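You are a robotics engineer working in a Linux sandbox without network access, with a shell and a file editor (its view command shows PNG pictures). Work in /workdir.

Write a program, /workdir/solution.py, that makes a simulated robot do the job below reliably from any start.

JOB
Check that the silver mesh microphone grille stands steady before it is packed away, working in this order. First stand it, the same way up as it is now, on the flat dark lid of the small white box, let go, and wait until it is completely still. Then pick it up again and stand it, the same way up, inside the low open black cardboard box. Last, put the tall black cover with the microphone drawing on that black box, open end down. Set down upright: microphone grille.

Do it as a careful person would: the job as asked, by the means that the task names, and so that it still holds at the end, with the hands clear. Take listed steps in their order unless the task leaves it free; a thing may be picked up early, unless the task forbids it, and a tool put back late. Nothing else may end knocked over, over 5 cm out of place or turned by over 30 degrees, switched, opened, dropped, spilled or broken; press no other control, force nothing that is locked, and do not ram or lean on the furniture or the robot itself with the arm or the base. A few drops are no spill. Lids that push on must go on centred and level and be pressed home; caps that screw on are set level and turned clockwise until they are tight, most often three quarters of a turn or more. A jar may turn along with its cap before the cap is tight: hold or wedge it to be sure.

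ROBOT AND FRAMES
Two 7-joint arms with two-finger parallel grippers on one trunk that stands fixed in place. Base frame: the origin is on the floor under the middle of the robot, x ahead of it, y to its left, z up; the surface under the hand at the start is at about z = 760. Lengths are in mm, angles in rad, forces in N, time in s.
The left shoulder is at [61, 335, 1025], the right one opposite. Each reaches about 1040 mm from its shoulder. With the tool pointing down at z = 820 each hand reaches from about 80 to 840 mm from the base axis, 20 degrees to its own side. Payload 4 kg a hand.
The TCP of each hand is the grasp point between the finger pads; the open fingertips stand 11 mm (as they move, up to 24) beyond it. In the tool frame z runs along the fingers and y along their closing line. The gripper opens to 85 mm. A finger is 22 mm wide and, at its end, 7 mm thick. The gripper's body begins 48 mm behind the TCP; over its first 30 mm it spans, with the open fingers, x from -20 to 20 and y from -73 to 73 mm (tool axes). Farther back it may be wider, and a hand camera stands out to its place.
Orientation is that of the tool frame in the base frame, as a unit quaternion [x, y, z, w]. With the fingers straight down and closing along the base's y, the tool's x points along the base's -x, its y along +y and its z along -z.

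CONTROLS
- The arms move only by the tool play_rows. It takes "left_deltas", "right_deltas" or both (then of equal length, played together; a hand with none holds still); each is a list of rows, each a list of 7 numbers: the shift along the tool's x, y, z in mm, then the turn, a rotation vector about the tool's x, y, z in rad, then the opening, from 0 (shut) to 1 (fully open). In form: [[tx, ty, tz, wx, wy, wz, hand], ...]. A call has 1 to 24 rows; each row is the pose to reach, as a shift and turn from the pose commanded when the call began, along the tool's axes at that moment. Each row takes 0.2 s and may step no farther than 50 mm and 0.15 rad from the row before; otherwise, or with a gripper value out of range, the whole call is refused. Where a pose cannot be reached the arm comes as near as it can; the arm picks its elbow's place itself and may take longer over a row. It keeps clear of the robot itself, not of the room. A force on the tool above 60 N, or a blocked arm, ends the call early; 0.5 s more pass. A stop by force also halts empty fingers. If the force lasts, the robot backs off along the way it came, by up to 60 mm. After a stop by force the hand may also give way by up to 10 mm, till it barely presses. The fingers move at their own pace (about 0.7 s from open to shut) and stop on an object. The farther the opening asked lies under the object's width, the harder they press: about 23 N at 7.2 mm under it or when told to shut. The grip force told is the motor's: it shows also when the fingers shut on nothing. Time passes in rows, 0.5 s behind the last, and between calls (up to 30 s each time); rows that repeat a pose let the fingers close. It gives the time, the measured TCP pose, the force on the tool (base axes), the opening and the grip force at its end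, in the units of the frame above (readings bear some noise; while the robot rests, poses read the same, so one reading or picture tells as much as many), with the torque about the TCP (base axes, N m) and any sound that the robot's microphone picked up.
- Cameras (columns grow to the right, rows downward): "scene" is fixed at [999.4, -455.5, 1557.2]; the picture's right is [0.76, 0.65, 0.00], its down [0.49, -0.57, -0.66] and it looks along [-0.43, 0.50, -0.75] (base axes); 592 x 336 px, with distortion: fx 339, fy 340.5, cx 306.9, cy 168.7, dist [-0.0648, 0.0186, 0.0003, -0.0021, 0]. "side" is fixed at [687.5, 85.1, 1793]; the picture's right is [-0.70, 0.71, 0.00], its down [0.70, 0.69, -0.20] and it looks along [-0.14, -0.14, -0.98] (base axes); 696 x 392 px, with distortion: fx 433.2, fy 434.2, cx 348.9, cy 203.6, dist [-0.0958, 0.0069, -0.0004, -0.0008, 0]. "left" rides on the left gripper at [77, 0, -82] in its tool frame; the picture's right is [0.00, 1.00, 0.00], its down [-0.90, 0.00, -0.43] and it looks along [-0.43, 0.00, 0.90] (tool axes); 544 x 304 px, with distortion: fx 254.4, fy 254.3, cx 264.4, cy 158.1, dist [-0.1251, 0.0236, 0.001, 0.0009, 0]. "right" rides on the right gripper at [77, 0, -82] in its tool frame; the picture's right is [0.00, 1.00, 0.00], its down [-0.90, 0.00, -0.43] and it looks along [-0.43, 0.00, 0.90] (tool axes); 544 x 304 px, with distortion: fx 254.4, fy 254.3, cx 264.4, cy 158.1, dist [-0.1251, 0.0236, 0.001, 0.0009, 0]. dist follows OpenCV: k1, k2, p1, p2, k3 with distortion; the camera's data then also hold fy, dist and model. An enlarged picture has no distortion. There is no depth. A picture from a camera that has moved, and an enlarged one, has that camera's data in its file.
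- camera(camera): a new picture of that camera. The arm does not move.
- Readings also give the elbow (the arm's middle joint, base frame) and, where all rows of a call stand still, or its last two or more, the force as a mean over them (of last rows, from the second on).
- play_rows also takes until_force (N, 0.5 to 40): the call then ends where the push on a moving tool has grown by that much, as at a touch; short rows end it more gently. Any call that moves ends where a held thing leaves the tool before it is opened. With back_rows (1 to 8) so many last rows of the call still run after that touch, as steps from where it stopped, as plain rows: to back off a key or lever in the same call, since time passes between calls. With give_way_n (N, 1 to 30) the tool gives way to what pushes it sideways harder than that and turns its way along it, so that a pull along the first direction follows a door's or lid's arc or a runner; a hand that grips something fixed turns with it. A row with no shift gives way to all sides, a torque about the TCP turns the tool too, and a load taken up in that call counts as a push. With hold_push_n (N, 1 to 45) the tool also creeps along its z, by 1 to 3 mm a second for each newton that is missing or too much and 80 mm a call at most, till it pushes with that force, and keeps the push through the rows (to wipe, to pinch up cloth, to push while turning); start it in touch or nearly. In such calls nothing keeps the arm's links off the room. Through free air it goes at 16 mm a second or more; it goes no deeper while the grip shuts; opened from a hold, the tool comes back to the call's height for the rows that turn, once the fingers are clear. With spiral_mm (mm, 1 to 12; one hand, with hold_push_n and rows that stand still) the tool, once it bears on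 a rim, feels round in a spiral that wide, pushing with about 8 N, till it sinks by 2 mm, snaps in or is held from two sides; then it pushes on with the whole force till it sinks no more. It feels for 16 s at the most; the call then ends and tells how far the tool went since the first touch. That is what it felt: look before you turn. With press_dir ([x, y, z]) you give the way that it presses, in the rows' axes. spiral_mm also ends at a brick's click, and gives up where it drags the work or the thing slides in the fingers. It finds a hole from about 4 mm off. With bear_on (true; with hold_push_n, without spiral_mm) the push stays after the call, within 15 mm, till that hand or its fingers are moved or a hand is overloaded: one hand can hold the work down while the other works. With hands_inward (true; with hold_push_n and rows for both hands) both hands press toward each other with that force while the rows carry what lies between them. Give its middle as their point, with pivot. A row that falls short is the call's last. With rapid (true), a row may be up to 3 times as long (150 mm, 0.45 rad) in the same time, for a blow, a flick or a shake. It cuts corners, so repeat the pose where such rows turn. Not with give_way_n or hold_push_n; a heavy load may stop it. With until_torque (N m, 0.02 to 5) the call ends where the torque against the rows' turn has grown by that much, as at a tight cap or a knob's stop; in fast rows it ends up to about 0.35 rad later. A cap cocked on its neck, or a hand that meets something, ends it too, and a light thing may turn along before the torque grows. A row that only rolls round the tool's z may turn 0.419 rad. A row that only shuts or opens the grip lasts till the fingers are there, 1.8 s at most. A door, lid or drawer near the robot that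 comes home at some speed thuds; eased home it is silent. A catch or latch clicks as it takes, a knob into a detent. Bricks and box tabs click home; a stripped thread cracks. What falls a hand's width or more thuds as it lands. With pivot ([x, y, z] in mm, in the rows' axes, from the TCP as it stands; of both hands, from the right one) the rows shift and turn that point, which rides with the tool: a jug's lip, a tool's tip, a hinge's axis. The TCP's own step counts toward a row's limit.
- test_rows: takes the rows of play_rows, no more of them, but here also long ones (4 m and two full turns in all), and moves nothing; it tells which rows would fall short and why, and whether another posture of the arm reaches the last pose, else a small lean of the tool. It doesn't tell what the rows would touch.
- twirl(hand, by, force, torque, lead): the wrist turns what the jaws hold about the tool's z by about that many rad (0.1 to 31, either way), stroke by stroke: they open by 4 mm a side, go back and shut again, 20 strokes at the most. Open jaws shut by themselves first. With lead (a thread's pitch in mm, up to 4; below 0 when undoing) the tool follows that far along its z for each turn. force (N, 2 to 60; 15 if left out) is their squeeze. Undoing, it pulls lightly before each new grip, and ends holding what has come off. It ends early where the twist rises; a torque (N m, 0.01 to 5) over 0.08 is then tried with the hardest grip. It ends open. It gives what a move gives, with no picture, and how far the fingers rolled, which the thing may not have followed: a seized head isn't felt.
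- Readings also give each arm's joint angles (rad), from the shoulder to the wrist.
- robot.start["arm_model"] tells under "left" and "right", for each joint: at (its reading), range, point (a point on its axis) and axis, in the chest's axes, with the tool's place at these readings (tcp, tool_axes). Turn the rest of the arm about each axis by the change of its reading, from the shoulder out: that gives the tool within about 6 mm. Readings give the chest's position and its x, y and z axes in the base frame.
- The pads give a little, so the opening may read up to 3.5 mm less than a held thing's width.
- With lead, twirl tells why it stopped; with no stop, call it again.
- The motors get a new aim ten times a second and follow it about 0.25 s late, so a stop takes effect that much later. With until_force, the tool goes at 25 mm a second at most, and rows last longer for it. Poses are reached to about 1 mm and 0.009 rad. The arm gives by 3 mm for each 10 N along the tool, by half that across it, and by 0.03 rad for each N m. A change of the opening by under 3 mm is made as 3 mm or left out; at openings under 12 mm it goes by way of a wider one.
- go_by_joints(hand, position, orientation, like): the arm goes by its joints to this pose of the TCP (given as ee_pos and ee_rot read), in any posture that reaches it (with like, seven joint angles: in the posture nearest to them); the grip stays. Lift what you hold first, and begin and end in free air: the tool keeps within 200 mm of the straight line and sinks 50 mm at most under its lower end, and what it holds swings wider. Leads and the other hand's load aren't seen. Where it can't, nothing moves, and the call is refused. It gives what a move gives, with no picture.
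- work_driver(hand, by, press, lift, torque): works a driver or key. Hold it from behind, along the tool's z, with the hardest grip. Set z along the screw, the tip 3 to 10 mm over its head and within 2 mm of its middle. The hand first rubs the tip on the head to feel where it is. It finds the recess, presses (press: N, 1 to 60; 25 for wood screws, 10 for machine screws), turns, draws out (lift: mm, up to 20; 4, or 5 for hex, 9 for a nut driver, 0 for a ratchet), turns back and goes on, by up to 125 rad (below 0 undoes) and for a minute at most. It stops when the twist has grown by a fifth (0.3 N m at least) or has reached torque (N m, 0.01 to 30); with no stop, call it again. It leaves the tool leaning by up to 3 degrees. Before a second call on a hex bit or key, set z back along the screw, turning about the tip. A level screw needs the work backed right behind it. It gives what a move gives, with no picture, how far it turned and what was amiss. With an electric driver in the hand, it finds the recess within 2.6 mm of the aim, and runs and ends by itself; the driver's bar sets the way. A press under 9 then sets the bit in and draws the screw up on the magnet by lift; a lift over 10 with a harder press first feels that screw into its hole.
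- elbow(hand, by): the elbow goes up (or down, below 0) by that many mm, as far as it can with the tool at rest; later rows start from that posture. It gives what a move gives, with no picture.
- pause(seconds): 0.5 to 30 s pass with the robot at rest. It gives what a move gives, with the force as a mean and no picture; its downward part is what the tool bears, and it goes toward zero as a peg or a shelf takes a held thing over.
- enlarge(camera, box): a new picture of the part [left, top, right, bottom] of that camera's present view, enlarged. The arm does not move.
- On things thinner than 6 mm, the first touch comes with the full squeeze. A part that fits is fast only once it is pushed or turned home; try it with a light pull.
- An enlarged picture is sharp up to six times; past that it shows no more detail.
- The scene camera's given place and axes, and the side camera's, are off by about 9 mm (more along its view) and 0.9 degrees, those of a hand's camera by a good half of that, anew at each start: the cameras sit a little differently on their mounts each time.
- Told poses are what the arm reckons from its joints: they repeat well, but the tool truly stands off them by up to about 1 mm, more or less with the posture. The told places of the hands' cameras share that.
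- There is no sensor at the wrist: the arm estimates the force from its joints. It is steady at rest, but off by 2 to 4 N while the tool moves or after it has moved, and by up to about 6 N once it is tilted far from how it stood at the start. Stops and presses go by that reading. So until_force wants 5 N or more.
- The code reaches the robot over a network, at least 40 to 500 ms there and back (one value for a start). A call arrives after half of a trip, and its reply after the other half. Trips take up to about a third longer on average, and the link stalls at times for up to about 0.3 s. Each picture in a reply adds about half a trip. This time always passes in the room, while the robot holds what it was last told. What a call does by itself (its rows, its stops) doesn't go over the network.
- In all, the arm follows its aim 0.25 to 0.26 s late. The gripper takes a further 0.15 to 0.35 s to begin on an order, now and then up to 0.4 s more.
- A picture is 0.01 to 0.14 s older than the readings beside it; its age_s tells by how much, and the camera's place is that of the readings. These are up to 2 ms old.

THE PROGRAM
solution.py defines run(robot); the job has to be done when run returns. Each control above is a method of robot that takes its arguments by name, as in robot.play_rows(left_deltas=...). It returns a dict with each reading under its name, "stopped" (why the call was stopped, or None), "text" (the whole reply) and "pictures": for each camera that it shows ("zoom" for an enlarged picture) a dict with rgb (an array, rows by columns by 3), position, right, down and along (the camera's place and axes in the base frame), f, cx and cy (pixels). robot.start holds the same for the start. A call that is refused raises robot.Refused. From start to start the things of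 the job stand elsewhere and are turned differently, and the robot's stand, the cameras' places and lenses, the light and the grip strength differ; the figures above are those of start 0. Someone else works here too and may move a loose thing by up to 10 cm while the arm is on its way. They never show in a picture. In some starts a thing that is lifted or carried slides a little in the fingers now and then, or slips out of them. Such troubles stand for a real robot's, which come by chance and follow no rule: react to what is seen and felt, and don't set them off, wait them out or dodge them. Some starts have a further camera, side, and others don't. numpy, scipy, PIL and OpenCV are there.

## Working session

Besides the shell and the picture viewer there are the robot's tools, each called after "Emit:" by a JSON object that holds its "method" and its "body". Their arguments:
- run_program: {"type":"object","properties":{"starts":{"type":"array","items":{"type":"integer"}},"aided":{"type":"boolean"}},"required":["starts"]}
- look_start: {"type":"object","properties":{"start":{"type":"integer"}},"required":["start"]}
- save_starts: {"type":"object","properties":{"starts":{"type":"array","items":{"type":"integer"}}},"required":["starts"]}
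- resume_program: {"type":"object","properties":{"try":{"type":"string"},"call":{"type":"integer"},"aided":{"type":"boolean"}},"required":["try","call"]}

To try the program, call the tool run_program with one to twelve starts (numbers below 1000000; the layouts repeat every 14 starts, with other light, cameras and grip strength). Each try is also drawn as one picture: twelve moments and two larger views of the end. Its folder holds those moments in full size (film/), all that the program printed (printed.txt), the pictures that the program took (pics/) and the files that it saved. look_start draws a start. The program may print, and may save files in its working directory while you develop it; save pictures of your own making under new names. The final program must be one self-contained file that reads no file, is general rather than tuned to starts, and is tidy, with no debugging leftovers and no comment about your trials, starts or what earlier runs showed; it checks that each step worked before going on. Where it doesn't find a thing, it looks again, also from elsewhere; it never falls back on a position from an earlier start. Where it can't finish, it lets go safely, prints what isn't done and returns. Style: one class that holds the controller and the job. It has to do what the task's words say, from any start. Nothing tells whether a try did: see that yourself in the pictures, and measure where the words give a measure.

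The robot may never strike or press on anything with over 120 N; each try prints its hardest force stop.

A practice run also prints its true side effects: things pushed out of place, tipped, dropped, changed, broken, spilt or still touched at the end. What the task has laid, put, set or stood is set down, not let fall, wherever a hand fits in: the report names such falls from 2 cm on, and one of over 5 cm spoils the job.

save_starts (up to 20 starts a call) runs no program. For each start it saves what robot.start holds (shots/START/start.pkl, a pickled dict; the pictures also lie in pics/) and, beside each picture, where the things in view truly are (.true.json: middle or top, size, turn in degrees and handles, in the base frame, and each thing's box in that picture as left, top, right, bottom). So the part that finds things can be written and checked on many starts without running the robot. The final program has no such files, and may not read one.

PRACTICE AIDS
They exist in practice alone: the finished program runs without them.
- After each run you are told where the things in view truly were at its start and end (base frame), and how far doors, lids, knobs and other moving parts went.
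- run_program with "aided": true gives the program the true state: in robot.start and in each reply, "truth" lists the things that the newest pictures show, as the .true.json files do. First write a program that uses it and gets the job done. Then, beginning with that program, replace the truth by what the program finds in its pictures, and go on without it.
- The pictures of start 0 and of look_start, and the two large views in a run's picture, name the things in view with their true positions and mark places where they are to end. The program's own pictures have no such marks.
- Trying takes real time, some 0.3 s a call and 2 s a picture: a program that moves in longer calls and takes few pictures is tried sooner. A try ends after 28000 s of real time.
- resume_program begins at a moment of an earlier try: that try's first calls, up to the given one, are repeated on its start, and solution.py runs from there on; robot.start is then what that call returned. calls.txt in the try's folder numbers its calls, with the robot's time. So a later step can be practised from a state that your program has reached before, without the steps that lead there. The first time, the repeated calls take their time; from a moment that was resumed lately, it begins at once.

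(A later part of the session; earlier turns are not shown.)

Emit:
{"method": "run_program", "body": {"starts": [3,5,6,7,10,11,12,40], "aided": true}}

```text
start 3: the program ran to its end; ended at 224 s after 172 calls; force stops 0; side effects: none; picture: runs/025_start3/film.png
truly, at the start (base frame, mm): microphone grille middle [526.0, 42.0, 787.0], turned -144.0 degrees; cable box lid middle [868.0, -88.0, 807.0], turned -112.0 degrees; microphone box top [893.0, 5.0, 764.0], turned -115.0 degrees; microphone box lid middle [483.0, -177.0, 823.0], turned 164.0 degrees; microphone box middle [893.0, 5.0, 785.0], turned -115.0 degrees; top c piano key middle [662.0, 46.0, 783.0], turned to -0.0 degrees (shut 0.0, open 4.0); high b piano key middle [671.0, 63.0, 783.0], turned to -0.0 degrees (shut 0.0, open 4.0); high a piano key middle [681.0, 83.0, 783.0], turned to -0.0 degrees (shut 0.0, open 4.0); music keyboard cord middle [621.0, -87.0, 768.0]; high g piano key middle [693.0, 100.0, 783.0], turned to -0.0 degrees (shut 0.0, open 4.0); high a sharp piano key middle [697.0, 58.0, 787.0], turned to -0.0 degrees (shut 0.0, open 4.0); high f piano key middle [709.0, 114.0, 783.0], turned to -0.0 degrees (shut 0.0, open 4.0); high g sharp piano key middle [710.0, 75.0, 787.0], turned to -0.0 degrees (shut 0.0, open 4.0); high e piano key middle [720.0, 129.0, 783.0], turned to -0.0 degrees (shut 0.0, open 4.0); high f sharp piano key middle [722.0, 91.0, 787.0], turned to -0.0 degrees (shut 0.0, open 4.0); high d piano key middle [730.0, 149.0, 783.0], turned to -0.0 degrees (shut 0.0, open 4.0)
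truly, at the end (base frame, mm): microphone grille middle [884.0, 14.0, 791.0], turned -167.0 degrees; cable box lid middle [867.0, -87.0, 807.0], turned -112.0 degrees; microphone box top [896.0, 6.0, 764.0], turned -116.0 degrees; microphone box lid middle [897.0, 5.0, 827.0], turned -116.0 degrees; microphone box middle [896.0, 6.0, 785.0], turned -116.0 degrees; high a piano key middle [681.0, 83.0, 783.0], turned to -0.0 degrees (shut 0.0, open 4.0); high g piano key middle [693.0, 100.0, 783.0], turned to -0.0 degrees (shut 0.0, open 4.0); high b piano key middle [671.0, 63.0, 783.0], turned to -0.0 degrees (shut 0.0, open 4.0); high a sharp piano key middle [697.0, 58.0, 787.0], turned to -0.0 degrees (shut 0.0, open 4.0); top c piano key middle [662.0, 46.0, 783.0], turned to -0.0 degrees (shut 0.0, open 4.0); high g sharp piano key middle [710.0, 75.0, 787.0], turned to -0.0 degrees (shut 0.0, open 4.0); high f piano key middle [709.0, 114.0, 783.0], turned to -0.0 degrees (shut 0.0, open 4.0); high f sharp piano key middle [722.0, 91.0, 787.0], turned to -0.0 degrees (shut 0.0, open 4.0); high e piano key middle [720.0, 129.0, 783.0], turned to -0.0 degrees (shut 0.0, open 4.0); high d piano key middle [730.0, 149.0, 783.0], turned to -0.0 degrees (shut 0.0, open 4.0); high d sharp piano key middle [746.0, 124.0, 787.0], turned to -0.0 degrees (shut 0.0, open 4.0)
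truly, parts that move: top c piano key turns from 0 (shut) to 4 (open) degrees: -0 at the start, -0 to -0 on the way, -0 at the end; high b piano key turns from 0 (shut) to 4 (open) degrees: -0 at the start, -0 to -0 on the way, -0 at the end; high a piano key turns from 0 (shut) to 4 (open) degrees: -0 at the start, -0 to -0 on the way, -0 at the end; high g piano key turns from 0 (shut) to 4 (open) degrees: -0 at the start, -0 to -0 on the way, -0 at the end; high a sharp piano key turns from 0 (shut) to 4 (open) degrees: -0 at the start, -0 to -0 on the way, -0 at the end; high f piano key turns from 0 (shut) to 4 (open) degrees: -0 at the start, -0 to -0 on the way, -0 at the end; high g sharp piano key turns from 0 (shut) to 4 (open) degrees: -0 at the start, -0 to -0 on the way, -0 at the end; high e piano key turns from 0 (shut) to 4 (open) degrees: -0 at the start, -0 to -0 on the way, -0 at the end
CASE hook
Done: the grille stood steady and is packed under its cover.

start 5: the program ran to its end; ended at 304 s after 219 calls; force stops 0; side effects: none; picture: runs/025_start5/film.png
truly, at the start (base frame, mm): microphone grille middle [298.0, 124.0, 787.0], turned 59.0 degrees; cable box lid middle [868.0, -88.0, 807.0], turned -112.0 degrees; microphone box top [893.0, 5.0, 764.0], turned -115.0 degrees; microphone box lid middle [474.0, -152.0, 823.0], turned 165.0 degrees; microphone box middle [893.0, 5.0, 785.0], turned -115.0 degrees; music keyboard cord middle [621.0, -87.0, 768.0]; top c piano key middle [662.0, 46.0, 783.0], turned to -0.0 degrees (shut 0.0, open 4.0); high b piano key middle [671.0, 63.0, 783.0], turned to -0.0 degrees (shut 0.0, open 4.0); high a piano key middle [681.0, 83.0, 783.0], turned to -0.0 degrees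 (shut 0.0, open 4.0); high g piano key middle [693.0, 100.0, 783.0], turned to -0.0 degrees (shut 0.0, open 4.0); high a sharp piano key middle [697.0, 58.0, 787.0], turned to -0.0 degrees (shut 0.0, open 4.0); high f piano key middle [709.0, 114.0, 783.0], turned to -0.0 degrees (shut 0.0, open 4.0); high g sharp piano key middle [710.0, 75.0, 787.0], turned to -0.0 degrees (shut 0.0, open 4.0); high e piano key middle [720.0, 129.0, 783.0], turned to -0.0 degrees (shut 0.0, open 4.0); high f sharp piano key middle [722.0, 91.0, 787.0], turned to -0.0 degrees (shut 0.0, open 4.0); high d piano key middle [730.0, 149.0, 783.0], turned to -0.0 degrees (shut 0.0, open 4.0)
truly, at the end (base frame, mm): microphone grille middle [878.0, 12.0, 791.0], turned 153.0 degrees; cable box lid middle [868.0, -88.0, 807.0], turned -112.0 degrees; microphone box top [893.0, 5.0, 764.0], turned -115.0 degrees; microphone box lid middle [893.0, 5.0, 827.0], turned -115.0 degrees; microphone box middle [893.0, 5.0, 785.0], turned -115.0 degrees; high a piano key middle [681.0, 83.0, 783.0], turned to -0.0 degrees (shut 0.0, open 4.0); high g piano key middle [693.0, 100.0, 783.0], turned to -0.0 degrees (shut 0.0, open 4.0); high b piano key middle [671.0, 63.0, 783.0], turned to -0.0 degrees (shut 0.0, open 4.0); high a sharp piano key middle [697.0, 58.0, 787.0], turned to -0.0 degrees (shut 0.0, open 4.0); top c piano key middle [662.0, 46.0, 783.0], turned to -0.0 degrees (shut 0.0, open 4.0); high g sharp piano key middle [710.0, 75.0, 787.0], turned to -0.0 degrees (shut 0.0, open 4.0); high f piano key middle [709.0, 114.0, 783.0], turned to -0.0 degrees (shut 0.0, open 4.0); high f sharp piano key middle [722.0, 91.0, 787.0], turned to -0.0 degrees (shut 0.0, open 4.0); high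 e piano key middle [720.0, 129.0, 783.0], turned to -0.0 degrees (shut 0.0, open 4.0); high d piano key middle [730.0, 149.0, 783.0], turned to -0.0 degrees (shut 0.0, open 4.0); high d sharp piano key middle [746.0, 124.0, 787.0], turned to -0.0 degrees (shut 0.0, open 4.0)
truly, parts that move: top c piano key turns from 0 (shut) to 4 (open) degrees: -0 at the start, -0 to -0 on the way, -0 at the end; high b piano key turns from 0 (shut) to 4 (open) degrees: -0 at the start, -0 to -0 on the way, -0 at the end; high a piano key turns from 0 (shut) to 4 (open) degrees: -0 at the start, -0 to -0 on the way, -0 at the end; high g piano key turns from 0 (shut) to 4 (open) degrees: -0 at the start, -0 to -0 on the way, -0 at the end; high a sharp piano key turns from 0 (shut) to 4 (open) degrees: -0 at the start, -0 to -0 on the way, -0 at the end; high f piano key turns from 0 (shut) to 4 (open) degrees: -0 at the start, -0 to -0 on the way, -0 at the end; high g sharp piano key turns from 0 (shut) to 4 (open) degrees: -0 at the start, -0 to -0 on the way, -0 at the end; high e piano key turns from 0 (shut) to 4 (open) degrees: -0 at the start, -0 to -0 on the way, -0 at the end
CASE hook
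Setback: the cover slipped out
Done: the grille stood steady and is packed under its cover.

start 6: the program ran to its end; ended at 1586 s after 1156 calls; force stops 0; side effects: none; picture: runs/025_start6/film.png
truly, at the start (base frame, mm): microphone grille middle [333.0, -107.0, 787.0], turned -171.0 degrees; cable box lid middle [868.0, -138.0, 807.0], turned -112.0 degrees; microphone box top [893.0, -45.0, 764.0], turned -115.0 degrees; microphone box lid middle [471.0, -168.0, 823.0], turned 78.0 degrees; microphone box middle [893.0, -45.0, 785.0], turned -115.0 degrees; top c piano key middle [662.0, -4.0, 783.0], turned to -0.0 degrees (shut 0.0, open 4.0); high b piano key middle [671.0, 13.0, 783.0], turned to -0.0 degrees (shut 0.0, open 4.0); high a piano key middle [681.0, 33.0, 783.0], turned to -0.0 degrees (shut 0.0, open 4.0); high g piano key middle [693.0, 50.0, 783.0], turned to -0.0 degrees (shut 0.0, open 4.0); high f piano key middle [709.0, 64.0, 783.0], turned to -0.0 degrees (shut 0.0, open 4.0); high a sharp piano key middle [697.0, 8.0, 787.0], turned to -0.0 degrees (shut 0.0, open 4.0); high g sharp piano key middle [710.0, 25.0, 787.0], turned to -0.0 degrees (shut 0.0, open 4.0); high e piano key middle [720.0, 79.0, 783.0], turned to -0.0 degrees (shut 0.0, open 4.0); high f sharp piano key middle [722.0, 41.0, 787.0], turned to -0.0 degrees (shut 0.0, open 4.0); high d piano key middle [730.0, 99.0, 783.0], turned to -0.0 degrees (shut 0.0, open 4.0); earphone case lid middle [430.0, 400.0, 779.0], turned to -0.0 degrees (shut 0.0, open 120.0)
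truly, at the end (base frame, mm): microphone grille middle [889.0, -38.0, 791.0], turned -103.0 degrees; cable box lid middle [868.0, -138.0, 807.0], turned -112.0 degrees; microphone box top [896.0, -46.0, 764.0], turned -115.0 degrees; microphone box lid middle [791.0, -3.0, 845.0], turned 67.0 degrees; microphone box middle [896.0, -46.0, 785.0], turned -115.0 degrees; top c piano key middle [662.0, -4.0, 783.0], turned to -0.0 degrees (shut 0.0, open 4.0); high b piano key middle [671.0, 13.0, 783.0], turned to -0.0 degrees (shut 0.0, open 4.0); high a piano key middle [681.0, 33.0, 783.0], turned to -0.0 degrees (shut 0.0, open 4.0); high g piano key middle [693.0, 50.0, 783.0], turned to -0.0 degrees (shut 0.0, open 4.0); high a sharp piano key middle [697.0, 8.0, 787.0], turned to -0.0 degrees (shut 0.0, open 4.0); high g sharp piano key middle [710.0, 25.0, 787.0], turned to -0.0 degrees (shut 0.0, open 4.0); high f piano key middle [709.0, 64.0, 783.0], turned to -0.0 degrees (shut 0.0, open 4.0); high f sharp piano key middle [722.0, 41.0, 787.0], turned to -0.0 degrees (shut 0.0, open 4.0); high e piano key middle [720.0, 79.0, 783.0], turned to -0.0 degrees (shut 0.0, open 4.0); high d piano key middle [730.0, 99.0, 783.0], turned to -0.0 degrees (shut 0.0, open 4.0); high d sharp piano key middle [746.0, 74.0, 787.0], turned to -0.0 degrees (shut 0.0, open 4.0)
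truly, parts that move: top c piano key turns from 0 (shut) to 4 (open) degrees: -0 at the start, -0 to -0 on the way, -0 at the end; high b piano key turns from 0 (shut) to 4 (open) degrees: -0 at the start, -0 to -0 on the way, -0 at the end; high a piano key turns from 0 (shut) to 4 (open) degrees: -0 at the start, -0 to -0 on the way, -0 at the end; high g piano key turns from 0 (shut) to 4 (open) degrees: -0 at the start, -0 to -0 on the way, -0 at the end; high f piano key turns from 0 (shut) to 4 (open) degrees: -0 at the start, -0 to -0 on the way, -0 at the end; high a sharp piano key turns from 0 (shut) to 4 (open) degrees: -0 at the start, -0 to -0 on the way, -0 at the end; high g sharp piano key turns from 0 (shut) to 4 (open) degrees: -0 at the start, -0 to -0 on the way, -0 at the end; high e piano key turns from 0 (shut) to 4 (open) degrees: -0 at the start, -0 to -0 on the way, -0 at the end
CASE over
Setback: the cover slipped out
Setback: the cover does not go over the box
Setback: the black box does not stay in sight
Setback: the black box does not stay in sight
Setback: the black box does not stay in sight
Not done: putting the cover on the black box

start 7: the program ran to its end; ended at 332 s after 240 calls; force stops 0; side effects: none; picture: runs/025_start7/film.png
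truly, at the start (base frame, mm): microphone grille middle [483.0, 86.0, 787.0], turned -92.0 degrees; cable box lid middle [868.0, -87.0, 807.0], turned -112.0 degrees; microphone box top [893.0, 5.0, 764.0], turned -115.0 degrees; microphone box lid middle [478.0, -66.0, 823.0], turned -152.0 degrees; microphone box middle [893.0, 5.0, 785.0], turned -115.0 degrees; music keyboard cord middle [621.0, -87.0, 768.0]; top c piano key middle [662.0, 46.0, 783.0], turned to -0.0 degrees (shut 0.0, open 4.0); high b piano key middle [671.0, 64.0, 783.0], turned to -0.0 degrees (shut 0.0, open 4.0); high a piano key middle [681.0, 83.0, 783.0], turned to -0.0 degrees (shut 0.0, open 4.0); earphone case lid middle [430.0, 450.0, 779.0], turned to -0.0 degrees (shut 0.0, open 120.0); high g piano key middle [693.0, 100.0, 783.0], turned to -0.0 degrees (shut 0.0, open 4.0); sticky note middle [834.0, 302.0, 1002.0], turned -112.0 degrees; high f piano key middle [709.0, 115.0, 783.0], turned to -0.0 degrees (shut 0.0, open 4.0); high a sharp piano key middle [697.0, 58.0, 787.0], turned to -0.0 degrees (shut 0.0, open 4.0)
truly, at the end (base frame, mm): microphone grille middle [884.0, 9.0, 791.0], turned -58.0 degrees; cable box lid middle [869.0, -89.0, 807.0], turned -115.0 degrees; microphone box top [898.0, 3.0, 764.0], turned -116.0 degrees; microphone box lid middle [899.0, 2.0, 827.0], turned -116.0 degrees; microphone box middle [898.0, 3.0, 785.0], turned -116.0 degrees; high a piano key middle [681.0, 83.0, 783.0], turned to -0.0 degrees (shut 0.0, open 4.0); high g piano key middle [693.0, 100.0, 783.0], turned to -0.0 degrees (shut 0.0, open 4.0); high b piano key middle [671.0, 64.0, 783.0], turned to -0.0 degrees (shut 0.0, open 4.0); high a sharp piano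 key middle [697.0, 58.0, 787.0], turned to -0.0 degrees (shut 0.0, open 4.0); high g sharp piano key middle [710.0, 75.0, 787.0], turned to -0.0 degrees (shut 0.0, open 4.0); top c piano key middle [662.0, 46.0, 783.0], turned to -0.0 degrees (shut 0.0, open 4.0); high f piano key middle [709.0, 115.0, 783.0], turned to -0.0 degrees (shut 0.0, open 4.0); high f sharp piano key middle [722.0, 91.0, 787.0], turned to -0.0 degrees (shut 0.0, open 4.0); high e piano key middle [720.0, 129.0, 783.0], turned to -0.0 degrees (shut 0.0, open 4.0); high d piano key middle [730.0, 149.0, 783.0], turned to -0.0 degrees (shut 0.0, open 4.0); high d sharp piano key middle [746.0, 124.0, 787.0], turned to -0.0 degrees (shut 0.0, open 4.0)
truly, parts that move: top c piano key turns from 0 (shut) to 4 (open) degrees: -0 at the start, -0 to -0 on the way, -0 at the end; high b piano key turns from 0 (shut) to 4 (open) degrees: -0 at the start, -0 to -0 on the way, -0 at the end; high a piano key turns from 0 (shut) to 4 (open) degrees: -0 at the start, -0 to -0 on the way, -0 at the end; earphone case lid turns from 0 (shut) to 120 (open) degrees: -0 at the start, -0 to -0 on the way, -0 at the end; high g piano key turns from 0 (shut) to 4 (open) degrees: -0 at the start, -0 to -0 on the way, -0 at the end; high f piano key turns from 0 (shut) to 4 (open) degrees: -0 at the start, -0 to -0 on the way, -0 at the end; high a sharp piano key turns from 0 (shut) to 4 (open) degrees: -0 at the start, -0 to -0 on the way, -0 at the end; high g sharp piano key turns from 0 (shut) to 4 (open) degrees: -0 at the start, -0 to -0 on the way, -0 at the end
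CASE before
Setback: the cover slipped out
Done: the grille stood steady and is packed under its cover.

start 10: the program ran to its end; ended at 301 s after 166 calls; force stops 0; side effects: none; picture: runs/025_start10/film.png
truly, at the start (base frame, mm): microphone grille middle [384.0, 81.0, 787.0], turned 144.0 degrees; cable box lid middle [868.0, -138.0, 807.0], turned -112.0 degrees; microphone box top [893.0, -45.0, 764.0], turned -115.0 degrees; microphone box lid middle [485.0, -84.0, 823.0], turned -8.0 degrees; microphone box middle [893.0, -45.0, 785.0], turned -115.0 degrees; music keyboard cord middle [621.0, -137.0, 768.0]; sticky note middle [834.0, 251.0, 1002.0], turned -112.0 degrees; high b piano key middle [671.0, 13.0, 783.0], turned to -0.0 degrees (shut 0.0, open 4.0); high a piano key middle [681.0, 33.0, 783.0], turned to -0.0 degrees (shut 0.0, open 4.0); top c piano key middle [662.0, -4.0, 783.0], turned to -0.0 degrees (shut 0.0, open 4.0); earphone case lid middle [430.0, 400.0, 779.0], turned to -0.0 degrees (shut 0.0, open 120.0); high g piano key middle [693.0, 50.0, 783.0], turned to -0.0 degrees (shut 0.0, open 4.0); high f piano key middle [709.0, 64.0, 783.0], turned to -0.0 degrees (shut 0.0, open 4.0); high a sharp piano key middle [697.0, 8.0, 787.0], turned to -0.0 degrees (shut 0.0, open 4.0)
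truly, at the end (base frame, mm): microphone grille middle [881.0, -36.0, 791.0], turned -147.0 degrees; cable box lid middle [868.0, -138.0, 807.0], turned -112.0 degrees; microphone box top [895.0, -43.0, 764.0], turned -115.0 degrees; microphone box lid middle [896.0, -43.0, 827.0], turned 65.0 degrees; microphone box middle [895.0, -43.0, 785.0], turned -115.0 degrees; high a piano key middle [681.0, 33.0, 783.0], turned to -0.0 degrees (shut 0.0, open 4.0); high g piano key middle [693.0, 50.0, 783.0], turned to -0.0 degrees (shut 0.0, open 4.0); high b piano key middle [671.0, 13.0, 783.0], turned to -0.0 degrees (shut 0.0, open 4.0); high a sharp piano key middle [697.0, 8.0, 787.0], turned to -0.0 degrees (shut 0.0, open 4.0); high g sharp piano key middle [710.0, 25.0, 787.0], turned to -0.0 degrees (shut 0.0, open 4.0); top c piano key middle [662.0, -4.0, 783.0], turned to -0.0 degrees (shut 0.0, open 4.0); high f piano key middle [709.0, 64.0, 783.0], turned to -0.0 degrees (shut 0.0, open 4.0); high f sharp piano key middle [722.0, 41.0, 787.0], turned to -0.0 degrees (shut 0.0, open 4.0); high e piano key middle [720.0, 79.0, 783.0], turned to -0.0 degrees (shut 0.0, open 4.0); high d piano key middle [730.0, 99.0, 783.0], turned to -0.0 degrees (shut 0.0, open 4.0); high d sharp piano key middle [746.0, 74.0, 787.0], turned to -0.0 degrees (shut 0.0, open 4.0)
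truly, parts that move: high b piano key turns from 0 (shut) to 4 (open) degrees: -0 at the start, -0 to -0 on the way, -0 at the end; high a piano key turns from 0 (shut) to 4 (open) degrees: -0 at the start, -0 to -0 on the way, -0 at the end; top c piano key turns from 0 (shut) to 4 (open) degrees: -0 at the start, -0 to -0 on the way, -0 at the end; earphone case lid turns from 0 (shut) to 120 (open) degrees: -0 at the start, -0 to -0 on the way, -0 at the end; high g piano key turns from 0 (shut) to 4 (open) degrees: -0 at the start, -0 to -0 on the way, -0 at the end; high f piano key turns from 0 (shut) to 4 (open) degrees: -0 at the start, -0 to -0 on the way, -0 at the end; high a sharp piano key turns from 0 (shut) to 4 (open) degrees: -0 at the start, -0 to -0 on the way, -0 at the end; high e piano key turns from 0 (shut) to 4 (open) degrees: -0 at the start, -0 to -0 on the way, -0 at the end
CASE none
Done: the grille stood steady and is packed under its cover.

start 11: the program ran to its end; ended at 444 s after 283 calls; force stops 0; side effects: none; picture: runs/025_start11/film.png
truly, at the start (base frame, mm): microphone grille middle [416.0, 24.0, 787.0], turned 146.0 degrees; cable box lid middle [868.0, -88.0, 807.0], turned -112.0 degrees; microphone box top [893.0, 5.0, 764.0], turned -115.0 degrees; microphone box lid middle [515.0, -15.0, 823.0], turned -19.0 degrees; microphone box middle [893.0, 5.0, 785.0], turned -115.0 degrees; music keyboard cord middle [621.0, -87.0, 768.0]; top c piano key middle [662.0, 46.0, 783.0], turned to -0.0 degrees (shut 0.0, open 4.0); high b piano key middle [671.0, 63.0, 783.0], turned to -0.0 degrees (shut 0.0, open 4.0); high a piano key middle [681.0, 83.0, 783.0], turned to -0.0 degrees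 (shut 0.0, open 4.0); high g piano key middle [693.0, 100.0, 783.0], turned to -0.0 degrees (shut 0.0, open 4.0); high a sharp piano key middle [697.0, 58.0, 787.0], turned to -0.0 degrees (shut 0.0, open 4.0); high f piano key middle [709.0, 114.0, 783.0], turned to -0.0 degrees (shut 0.0, open 4.0); high g sharp piano key middle [710.0, 75.0, 787.0], turned to -0.0 degrees (shut 0.0, open 4.0); high e piano key middle [720.0, 129.0, 783.0], turned to -0.0 degrees (shut 0.0, open 4.0); high f sharp piano key middle [722.0, 91.0, 787.0], turned to -0.0 degrees (shut 0.0, open 4.0); sticky note middle [834.0, 301.0, 1002.0], turned -112.0 degrees
truly, at the end (base frame, mm): microphone grille middle [890.0, 23.0, 791.0], turned -167.0 degrees; cable box lid middle [868.0, -87.0, 807.0], turned -112.0 degrees; microphone box top [903.0, 16.0, 764.0], turned -117.0 degrees; microphone box lid middle [904.0, 15.0, 827.0], turned 63.0 degrees; microphone box middle [903.0, 16.0, 785.0], turned -117.0 degrees; high g piano key middle [693.0, 100.0, 783.0], turned to -0.0 degrees (shut 0.0, open 4.0); high a piano key middle [681.0, 83.0, 783.0], turned to -0.0 degrees (shut 0.0, open 4.0); high f piano key middle [709.0, 114.0, 783.0], turned to -0.0 degrees (shut 0.0, open 4.0); high b piano key middle [671.0, 63.0, 783.0], turned to -0.0 degrees (shut 0.0, open 4.0); high g sharp piano key middle [710.0, 75.0, 787.0], turned to -0.0 degrees (shut 0.0, open 4.0); high e piano key middle [720.0, 129.0, 783.0], turned to -0.0 degrees (shut 0.0, open 4.0); high f sharp piano key middle [722.0, 91.0, 787.0], turned to -0.0 degrees (shut 0.0, open 4.0); high a sharp piano key middle [697.0, 58.0, 787.0], turned to -0.0 degrees (shut 0.0, open 4.0); top c piano key middle [662.0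, 46.0, 783.0], turned to -0.0 degrees (shut 0.0, open 4.0); high d piano key middle [730.0, 149.0, 783.0], turned to -0.0 degrees (shut 0.0, open 4.0); high d sharp piano key middle [746.0, 124.0, 787.0], turned to -0.0 degrees (shut 0.0, open 4.0)
truly, parts that move: top c piano key turns from 0 (shut) to 4 (open) degrees: -0 at the start, -0 to -0 on the way, -0 at the end; high b piano key turns from 0 (shut) to 4 (open) degrees: -0 at the start, -0 to -0 on the way, -0 at the end; high a piano key turns from 0 (shut) to 4 (open) degrees: -0 at the start, -0 to -0 on the way, -0 at the end; high g piano key turns from 0 (shut) to 4 (open) degrees: -0 at the start, -0 to -0 on the way, -0 at the end; high a sharp piano key turns from 0 (shut) to 4 (open) degrees: -0 at the start, -0 to -0 on the way, -0 at the end; high f piano key turns from 0 (shut) to 4 (open) degrees: -0 at the start, -0 to -0 on the way, -0 at the end; high g sharp piano key turns from 0 (shut) to 4 (open) degrees: -0 at the start, -0 to -0 on the way, -0 at the end; high e piano key turns from 0 (shut) to 4 (open) degrees: -0 at the start, -0 to -0 on the way, -0 at the end
CASE in5
Done: the grille stood steady and is packed under its cover.

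start 12: the program ran to its end; ended at 769 s after 416 calls; force stops 0; side effects: none; picture: runs/025_start12/film.png
truly, at the start (base frame, mm): microphone grille middle [351.0, 171.0, 787.0], turned -150.0 degrees; cable box lid middle [868.0, -38.0, 807.0], turned -112.0 degrees; microphone box top [893.0, 55.0, 764.0], turned -115.0 degrees; microphone box lid middle [482.0, -70.0, 823.0], turned 139.0 degrees; microphone box middle [893.0, 55.0, 785.0], turned -115.0 degrees; high a piano key middle [681.0, 133.0, 783.0], turned to -0.0 degrees (shut 0.0, open 4.0); high b piano key middle [671.0, 113.0, 783.0], turned to -0.0 degrees (shut 0.0, open 4.0); high g piano key middle [693.0, 150.0, 783.0], turned to -0.0 degrees (shut 0.0, open 4.0); top c piano key middle [662.0, 96.0, 783.0], turned to -0.0 degrees (shut 0.0, open 4.0); high f piano key middle [709.0, 164.0, 783.0], turned to -0.0 degrees (shut 0.0, open 4.0); high e piano key middle [720.0, 179.0, 783.0], turned to -0.0 degrees (shut 0.0, open 4.0); high a sharp piano key middle [697.0, 108.0, 787.0], turned to -0.0 degrees (shut 0.0, open 4.0); mouse pad middle [653.0, 384.0, 761.0], turned -118.0 degrees; high d piano key middle [730.0, 199.0, 783.0], turned to -0.0 degrees (shut 0.0, open 4.0); high g sharp piano key middle [710.0, 125.0, 787.0], turned to -0.0 degrees (shut 0.0, open 4.0); high f sharp piano key middle [722.0, 141.0, 787.0], turned to -0.0 degrees (shut 0.0, open 4.0)
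truly, at the end (base frame, mm): microphone grille middle [879.0, 61.0, 791.0], turned -80.0 degrees; cable box lid middle [868.0, -38.0, 807.0], turned -112.0 degrees; microphone box top [894.0, 55.0, 764.0], turned -115.0 degrees; microphone box lid middle [786.0, 108.0, 862.0], turned -115.0 degrees; microphone box middle [894.0, 55.0, 785.0], turned -115.0 degrees; top c piano key middle [662.0, 96.0, 783.0], turned to -0.0 degrees (shut 0.0, open 4.0); high b piano key middle [671.0, 113.0, 783.0], turned to -0.0 degrees (shut 0.0, open 4.0); high a sharp piano key middle [697.0, 108.0, 787.0], turned to -0.0 degrees (shut 0.0, open 4.0); high a piano key middle [681.0, 133.0, 783.0], turned to -0.0 degrees (shut 0.0, open 4.0); high g sharp piano key middle [710.0, 125.0, 787.0], turned to -0.0 degrees (shut 0.0, open 4.0); high g piano key middle [693.0, 150.0, 783.0], turned to -0.0 degrees (shut 0.0, open 4.0); high f sharp piano key middle [722.0, 141.0, 787.0], turned to -0.0 degrees (shut 0.0, open 4.0); high f piano key middle [709.0, 164.0, 783.0], turned to -0.0 degrees (shut 0.0, open 4.0); high e piano key middle [720.0, 179.0, 783.0], turned to -0.0 degrees (shut 0.0, open 4.0); high d sharp piano key middle [746.0, 174.0, 787.0], turned to -0.0 degrees (shut 0.0, open 4.0); high d piano key middle [730.0, 199.0, 783.0], turned to -0.0 degrees (shut 0.0, open 4.0)
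truly, parts that move: high a piano key turns from 0 (shut) to 4 (open) degrees: -0 at the start, -0 to -0 on the way, -0 at the end; high b piano key turns from 0 (shut) to 4 (open) degrees: -0 at the start, -0 to -0 on the way, -0 at the end; high g piano key turns from 0 (shut) to 4 (open) degrees: -0 at the start, -0 to -0 on the way, -0 at the end; top c piano key turns from 0 (shut) to 4 (open) degrees: -0 at the start, -0 to -0 on the way, -0 at the end; high f piano key turns from 0 (shut) to 4 (open) degrees: -0 at the start, -0 to -0 on the way, -0 at the end; high e piano key turns from 0 (shut) to 4 (open) degrees: -0 at the start, -0 to -0 on the way, -0 at the end; high a sharp piano key turns from 0 (shut) to 4 (open) degrees: -0 at the start, -0 to -0 on the way, -0 at the end; high d piano key turns from 0 (shut) to 4 (open) degrees: -0 at the start, -0 to -0 on the way, -0 at the end
CASE before
Setback: the cover slipped out
Setback: the cover was not found
Setback: the cover was not found
Setback: the hand did not get through: stopped in row 5 (left hand): the force on the tool changed by as much as was asked; the commanded pose now lies on the row's line, as far along as the tool got
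Setback: the hand did not get through: stopped in row 5 (left hand): the force on the tool changed by as much as was asked; the commanded pose now lies on the row's line, as far along as the tool got
Not done: putting the cover on the black box

start 40: the program ran to its end; ended at 232 s after 166 calls; force stops 0; side effects: none; picture: runs/025_start40/film.png
truly, at the start (base frame, mm): microphone grille middle [351.0, 171.0, 787.0], turned -150.0 degrees; cable box lid middle [868.0, -38.0, 807.0], turned -112.0 degrees; microphone box top [893.0, 55.0, 764.0], turned -115.0 degrees; microphone box lid middle [482.0, -70.0, 823.0], turned 139.0 degrees; microphone box middle [893.0, 55.0, 785.0], turned -115.0 degrees; earphone case lid middle [430.0, 500.0, 779.0], turned to -0.0 degrees (shut 0.0, open 120.0); music keyboard cord middle [621.0, -37.0, 768.0]; mouse pad middle [653.0, 384.0, 761.0], turned -118.0 degrees; earphone case middle [430.0, 500.0, 766.0], turned -90.0 degrees; sticky note middle [834.0, 351.0, 1002.0], turned -112.0 degrees; high a piano key middle [681.0, 133.0, 783.0], turned to -0.0 degrees (shut 0.0, open 4.0); high g piano key middle [693.0, 150.0, 783.0], turned to -0.0 degrees (shut 0.0, open 4.0); high b piano key middle [671.0, 113.0, 783.0], turned to -0.0 degrees (shut 0.0, open 4.0); top c piano key middle [662.0, 96.0, 783.0], turned to -0.0 degrees (shut 0.0, open 4.0); high f piano key middle [709.0, 164.0, 783.0], turned to -0.0 degrees (shut 0.0, open 4.0); computer mouse middle [685.0, 439.0, 786.0], turned -108.0 degrees
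truly, at the end (base frame, mm): microphone grille middle [883.0, 62.0, 791.0], turned -80.0 degrees; cable box lid middle [868.0, -38.0, 807.0], turned -112.0 degrees; microphone box top [897.0, 56.0, 764.0], turned -115.0 degrees; microphone box lid middle [897.0, 56.0, 827.0], turned -115.0 degrees; microphone box middle [897.0, 56.0, 785.0], turned -115.0 degrees; high a piano key middle [681.0, 133.0, 783.0], turned to -0.0 degrees (shut 0.0, open 4.0); high g piano key middle [693.0, 150.0, 783.0], turned to -0.0 degrees (shut 0.0, open 4.0); high b piano key middle [671.0, 113.0, 783.0], turned to -0.0 degrees (shut 0.0, open 4.0); high a sharp piano key middle [697.0, 108.0, 787.0], turned to -0.0 degrees (shut 0.0, open 4.0); top c piano key middle [662.0, 96.0, 783.0], turned to -0.0 degrees (shut 0.0, open 4.0); high g sharp piano key middle [710.0, 125.0, 787.0], turned to -0.0 degrees (shut 0.0, open 4.0); high f piano key middle [709.0, 164.0, 783.0], turned to -0.0 degrees (shut 0.0, open 4.0); high f sharp piano key middle [722.0, 141.0, 787.0], turned to -0.0 degrees (shut 0.0, open 4.0); high e piano key middle [720.0, 179.0, 783.0], turned to -0.0 degrees (shut 0.0, open 4.0); high d piano key middle [730.0, 199.0, 783.0], turned to -0.0 degrees (shut 0.0, open 4.0); high d sharp piano key middle [746.0, 174.0, 787.0], turned to -0.0 degrees (shut 0.0, open 4.0)
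truly, parts that move: earphone case lid turns from 0 (shut) to 120 (open) degrees: -0 at the start, -0 to -0 on the way, -0 at the end; high a piano key turns from 0 (shut) to 4 (open) degrees: -0 at the start, -0 to -0 on the way, -0 at the end; high g piano key turns from 0 (shut) to 4 (open) degrees: -0 at the start, -0 to -0 on the way, -0 at the end; high b piano key turns from 0 (shut) to 4 (open) degrees: -0 at the start, -0 to -0 on the way, -0 at the end; top c piano key turns from 0 (shut) to 4 (open) degrees: -0 at the start, -0 to -0 on the way, -0 at the end; high f piano key turns from 0 (shut) to 4 (open) degrees: -0 at the start, -0 to -0 on the way, -0 at the end; high e piano key turns from 0 (shut) to 4 (open) degrees: -0 at the start, -0 to -0 on the way, -0 at the end; high a sharp piano key turns from 0 (shut) to 4 (open) degrees: -0 at the start, -0 to -0 on the way, -0 at the end
CASE none
Done: the grille stood steady and is packed under its cover.
```

```bash
cd /workdir; grep -A75 DROP runs/025_start6/log.txt | sed 's/ q \[.*el [0-9]*//; s/  */ /g; s/\[ /[/g' | grep -v "go_b\|paus" | cut -c1-140
```

```text
135 191.6 DROP at [891.5 -46.5 832.3]
136 192.7 play [853.7 -26.5 939. ] az -25 t 45 F [-0.3, -0.7, 2.4] w 79.6 0.1 
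138 195.4 play [853.7 -26.4 938.9] az -25 t 45 F [-0.3, -0.7, 2.4] w 67.7 0.1 
139 197.1 play [836.5 -35.5 929.7] az -33 t 49 F [-2.5, 0.6, 1.6] w 67.7 0.0 
139 197.1 PRINT Setback: the cover slipped out
141 199.9 play [836.4 -35.9 929.2] az -33 t 49 F [-1.6, 0.4, 1.8] w 74.5 0.1 
142 201.0 play [836.4 -35.5 959.6] az -33 t 49 F [0.5, -2.0, 0.4] w 74.5 0.1 
143 202.2 play [836.2 -36.1 959.6] az -33 t 49 F [0.6, -1.1, 0.7] w 85.2 0.1 
144 203.0 play [836.1 -35.7 969.9] az -33 t 49 F [-0.6, -1.8, 2.2] w 85.2 0.0 
145 204.1 play [811.6 -8.8 970.2] az -26 t 55 F [0.5, -2.0, 2.8] w 85.2 0.1 
146 204.1 NOT black box pic 69 [894.4 -47.5 760. ] err [-0.6 -0.5 0. 0.1 0. 0. ] m 1.00 0.50 0.00
146 204.1 see cover pic 69 [887.3 -30. 761.6] err [96.2 -29.1 -21.5 4.6 2.8 81. ] m 1.00 0.50 0.11
147 205.3 play [811.6 -9. 970. ] az -26 t 55 F [0.3, -2.3, 3.1] w 85.2 0.0 
148 206.9 play [639.9 59.9 990. ] az -26 t 55 F [0.1, 0.9, 1.8] w 85.2 0.1 
158 233.1 cal [-3.51, 1.13, -8.92] [0.02, 0.11, 0.35]
159 241.8 play [740. 19.7 1040. ] az -28 t 48 F [-0.9, -1.3, 2.9] w 85.2 0.1 
160 242.7 play [738.7 19.8 1015.1] az -28 t 48 F [-3.0, -1.4, 0.2] w 85.2 0.0 
161 242.7 see cover pic 75 [783.7 3.3 781. ] err [1.3 -0.6 -2.4 0.8 6.8 81. ] m 1.00 0.61 0.00
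162 243.9 play [738.8 19.7 1015.6] az -28 t 48 F [-3.1, -1.5, 0.5] w 85.2 0.1 
163 245.1 play [749.7 14.6 946.6] az -26 t 49 F [-1.1, -1.2, 1.1] w 85.2 0.0 
164 245.1 see cover pic 76 [783.4 3.1 781. ] err [1. -0.7 -2.4 0.2 6.8 81. ] m 1.00 0.67 0.00
165 248.0 play [758.7 10.7 895. ] az -27 t 49 F [-1.2, -2.2, 1.4] w 85.2 0.0 
166 248.0 see cover pic 77 [782.3 4.1 781.2] err [-0. 0.2 -2.2 1.7 6.8 81. ] m 0.83 0.61 0.00
167 249.6 play [758.7 10.9 895.6] az -27 t 49 F [-0.7, -1.9, 2.1] w 70.0 8.0 
171 251.6 play [758.2 10.9 905.4] az -27 t 48 F [-1.3, -1.1, 1.7] w 70.0 7.6 
174 251.6 load cover pic 83 [782. 3.5 790.9] err [-0.2 -0.4 -2.6 1.6 6.9 81. ] shift [0. 0. 0.] [0. 0. 0.]
175 253.8 play [758.4 11.1 970.8] az -27 t 48 F [-0.5, -1.3, 0.5] w 70.0 8.3 
176 256.4 play [675.7 -172. 970.7] az -26 t 55 F [-0.7, -1.6, 0.4] w 70.0 7.9 
182 256.4 load cover pic 89 [707.6 -189.3 860.1] err [-0.9 -0.7 -0.9 0.9 0.6 87. ] shift [-1. -1.5 0.6] [0. 0.3 -0.3]
184 256.4 see black box pic 91 [893.9 -47.7 760. ] err [-1.1 -0.7 0. 0.1 0. 0. ] m 1.00 0.71 0.08
185 261.6 play [769.4 15.2 971.4] az -26 t 55 F [-1.3, -2.0, 0.3] w 70.0 8.2 
191 261.6 load cover pic 97 [801.3 -0.4 861.1] err [-0.8 0.2 -0.9 2.2 0.9 88. ] shift [-1.4 2.2 0. ] [-0. 0.7 0.7]
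192 265.5 play [858.8 -29.7 941.3] az -27 t 56 F [-1.1, -1.6, 1.4] w 70.0 8.0 
193 267.0 play [840.7 -38.9 933.6] az -39 t 60 F [-0.3, -1.1, 1.8] w 70.0 8.3 
199 267.0 load cover pic 103 [887.9 -48.5 827.3] err [-0.3 0.7 -1.4 1.1 8.6 92. ] shift [1.5 -1.3 -0.3] [0. -0.6 -0.3]
200 270.9 play [840.7 -39.4 923.1] az -38 t 60 F [-1.1, -2.2, 6.4] w 70.0 8.0 
202 273.6 play [846.1 -42.9 923.9] az -38 t 60 F [-2.4, -1.2, 5.4] w 70.0 8.8 
209 275.2 load cover pic 109 [891.6 -50.7 816.3] err [-0.1 0.1 -2.3 1.5 7.8 91. ] shift [-1.6 0.8 -0.8] [0. 0.9 -0.2]
210 278.4 play [847.5 -41.3 933.5] az -38 t 60 F [-1.1, -2.7, 2.2] w 70.0 8.0 
212 280.8 play [846. -42.5 939.4] az -38 t 60 F [-1.7, 0.0, 1.5] w 70.0 8.3 
213 281.7 play [845.8 -42.9 971.2] az -38 t 60 F [1.6, -0.3, 2.2] w 70.0 8.0 
214 284.2 play [676. -172.7 971.2] az -26 t 56 F [0.7, -1.0, 2.0] w 70.0 7.6 
220 284.2 load cover pic 115 [704.5 -188.5 858. ] err [-1.8 0.3 -1.1 1.4 2.7 86. ] shift [-5.2 -1.2 -2.5] [0. 2.7 -0.6]
222 284.2 see black box pic 117 [894. -47.2 760. ] err [-2. -0.2 0. -0.1 0. 0. ] m 1.00 0.70 0.06
223 289.5 play [769.7 12.8 971. ] az -26 t 59 F [0.9, -3.5, -0.9] w 70.0 7.8 
229 289.5 load cover pic 123 [806.9 -4.1 860. ] err [-0.1 0.4 -1. 1.5 1.1 89. ] shift [2.9 2.2 0.5] [-0. -1. 0.7]
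230 293.2 play [859.4 -30.2 943.7] az -26 t 58 F [-1.9, 0.5, 1.3] w 70.0 8.4 
231 295.0 play [841.2 -40.1 934.3] az -39 t 62 F [-0.5, -1.1, 1.7] w 70.0 8.0 
237 295.0 load cover pic 129 [886.9 -48.4 825.4] err [-0.8 0.4 -1.2 1.2 7.8 91. ] shift [-1.4 -1.4 -0.7] [0. 0.3 -0.3]
238 298.9 play [841.7 -42.3 925. ] az -38 t 62 F [-0.6, -2.2, 5.7] w 70.0 8.2 
242 300.5 load cover pic 132 [888.2 -51.2 816.3] err [-0.8 0.2 -1.2 0.7 7.7 92. ] shift [0. -0. 0.] [0. 0. 0.]
243 302.6 play [841.9 -40.5 936.2] az -39 t 62 F [-1.0, -1.1, 1.3] w 70.0 8.3 
245 305.7 play [841.5 -41.3 968.2] az -39 t 62 F [0.6, -1.4, 0.7] w 70.0 7.9 
247 310.6 play [678.3 -173.4 970.3] az -27 t 58 F [0.4, -2.3, 1.5] w 70.0 7.5 
250 310.6 load cover pic 135 [712.7 -189.8 858.2] err [-0.6 0.7 -1.8 0.9 0.5 88. ] shift [0. -0. 0.] [0. 0. 0.]
252 310.6 see black box pic 137 [894.1 -47.5 760. ] err [-1.9 -0.5 0. 0.4 0. 0. ] m 1.00 0.70 0.05
253 315.0 play [769.7 13.4 971.2] az -26 t 58 F [0.6, -1.5, 0.1] w 70.0 8.2 
259 315.0 load cover pic 143 [800.7 -2.2 849.6] err [0.2 -0.3 -2.4 1.2 2.5 85. ] shift [-3.7 0. -9.5] [0. 2.6 -0.2]
260 319.8 play [857.7 -31. 951.6] az -25 t 61 F [-1.3, -0.4, 1.3] w 70.0 8.1 
261 321.3 play [839.6 -40.9 943.3] az -40 t 65 F [0.2, -0.9, 1.6] w 70.0 8.5 
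267 321.3 load cover pic 149 [884.7 -46.5 822.8] err [0.1 0.2 -1.7 1.1 7.2 89. ] shift [-5.4 0.1 -4.1] [0. 2.6 -0.1]
268 325.1 play [838.1 -42.2 934.4] az -41 t 68 F [-0.2, -1.2, 5.4] w 70.0 9.0 
```

```bash
cd /workdir; grep -A900 DROP runs/025_start12/log.txt | sed 's/ q \[.*el [0-9]*//; s/  */ /g; s/\[ /[/g' | grep  "see cover\|PRINT\|STOP\|DROP" | cut -c1-140; grep -A900 DROP runs/025_start12/log.txt | grep NOT | head -3;  grep -A12 DROP runs/025_start3/log.txt runs/025_start11/log.txt | sed 's/ q \[.*el [0-9]*//; s/  */ /g; s/\[ /[/g' | cut -c24-150
```

```text
135 229.7 DROP at [800.5 96.1 861.2]
138 234.6 PRINT Setback: the cover slipped out
251 447.9 PRINT Setback: the cover was not found
363 660.3 PRINT Setback: the cover was not found
382 703.0 see cover pic 212 [785.9 80.8 794.2] err [-18.6 -43.5 -9.6 -0.1 22.4 10. ] m 0.75 0.51 0.06
385 705.9 see cover pic 213 [785.7 80.7 794.1] err [-18.8 -43.5 -9.7 0.3 22.4 10. ] m 0.83 0.48 0.12
386 709.0 play [716.1 72.7 913.7] az -58 t 68 F [-3.2, 2.2, 1.7] w 85.3 0.0 STOP stopped in row 5 (left hand): the force on the tool changed
386 709.0 PRINT Setback: the hand did not get through: stopped in row 5 (left hand): the force on the tool changed by as much as was asked; 
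406 755.5 see cover pic 219 [788.6 86.4 794.5] err [-17. -40.5 -10.4 -0.7 24.9 10. ] m 0.71 0.49 0.04
409 758.4 see cover pic 220 [787.3 86.9 794.1] err [-18.3 -40. -10.7 -0.4 24.9 10. ] m 0.83 0.48 0.10
410 761.5 play [716.6 74.5 911.9] az -62 t 69 F [-2.8, 1.6, 1.5] w 85.3 0.0 STOP stopped in row 5 (left hand): the force on the tool changed
410 761.5 PRINT Setback: the hand did not get through: stopped in row 5 (left hand): the force on the tool changed by as much as was asked; 
414 766.7 PRINT Not done: putting the cover on the black box
157 279.3    NOT cover pic 74 [783.1  30.3 775.6] err [-17.3 -72.9 -25.4  -7.8  14.2  10. ] m 1.00 0.41 0.64
172 320.7    NOT cover pic 81 [1036.7   35.2  760. ] err [250.7 -73.8 -39.    2.1   0.   10. ] m 1.00 0.36 0.10
173 320.7    NOT cover pic 82 [1048.3   29.   760. ] err [262.3 -80.  -39.   31.8   0.   10. ] m 1.00 0.33 0.00
:138 191.0 DROP at [887.7 5.6 826.9]
-139 192.2 play [841.5 12.1 933.3] az -36 t 59 F [-0.8, -0.6, 0.7] w 80.0 0.0 
-140 193.8 paus [841.4 12.2 933. ] az -36 t 59 F [-0.8, -0.5, 0.8] w 80.0 0.1 
-141 195.0 play [841.3 12. 933.5] az -36 t 59 F [-0.7, 0.0, 1.4] w 70.5 5.8 
-147 195.0 load cover pic 78 [883.6 8.3 810.5] err [-1.6 0.2 0.8 0.2 8.1 8. ] shift [-6.3 -0.3 -16.2] [0. -0. 0.2]
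-148 198.8 play [845.5 6.9 935.2] az -37 t 59 F [-0.5, -0.5, 0.9] w 70.5 5.6 
-149 200.0 play [851.1 4.4 935.8] az -37 t 59 F [-0.2, -1.1, -1.6] w 70.5 5.9 
-150 201.4 play [859.2 0.5 934.7] az -36 t 56 F [-0.3, -0.6, 0.0] w 70.5 5.0 
-151 202.6 play [861.7 6.5 934.3] az -35 t 55 F [0.0, 0.1, -0.1] w 70.5 5.7 
-152 204.6 play [867.6 20.8 931.1] az -26 t 55 F [0.0, -0.6, -0.3] w 70.5 5.4 
-153 206.2 play [867.8 19.6 920. ] az -26 t 55 F [-0.2, -0.2, -0.2] w 70.5 5.6 
-159 206.2 load cover pic 84 [894.2 6.9 792.6] err [-1.1 -0.6 0.6 0.2 0.8 1. ] shift [-2. 0.3 -1.1] [-0. 0.8 0.2]
-160 211.1 play [867.6 19.3 891.2] az -26 t 56 F [-0.5, -0.3, 3.1] w 70.5 5.5 

t:145 269.1 DROP at [897.9 7.6 810.9]
t-146 271.0 play [862.6 22.5 920.6] az -26 t 56 F [-1.6, 3.7, -1.0] w 79.2 0.0 
t-147 272.9 paus [862.7 22.5 920.9] az -26 t 56 F [-1.7, 3.6, -1.0] w 79.2 0.4 
t-148 274.4 play [862.7 22.7 920.6] az -25 t 55 F [-1.3, 3.4, -1.2] w 70.3 10.2 
t-154 274.4 load cover pic 80 [897.7 6.6 800. ] err [-1.1 -1.1 0. 0.8 0.7 3. ] shift [0.8 -1.2 -10.6] [-0. 0.6 -0.4]
t-155 281.3 play [862.9 23.2 946.9] az -25 t 55 F [-2.6, 6.0, -2.3] w 70.3 9.9 
t-156 283.2 paus [862.6 23.3 947.1] az -25 t 55 F [-2.4, 5.9, -2.1] w 70.3 10.3 
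t-157 284.2 play [862.5 22.8 952.2] az -25 t 56 F [-2.5, 5.2, -3.0] w 70.3 10.1 
t-158 285.5 play [862.3 23. 980.5] az -25 t 56 F [-1.4, 5.7, -2.5] w 70.3 10.4 
t-159 288.7 play [679.2 -125.9 980.3] az -25 t 56 F [-2.1, 5.6, -2.0] w 70.3 10.3 
t-165 288.7 load cover pic 86 [712.2 -141. 860.9] err [-2.1 -0.1 0.8 0.3 1.8 3. ] shift [-3. 0.7 0.9] [0. 1.7 -0.6]
t-167 288.7 see black box pic 88 [896.5 8.7 760. ] err [-1.5 -0.3 0. 0.2 0. 0. ] m 1.00 0.71 0.10
t-168 298.3 play [769.5 67.6 979.8] az -25 t 58 F [-3.4, 4.7, -1.7] w 70.3 9.9 
```

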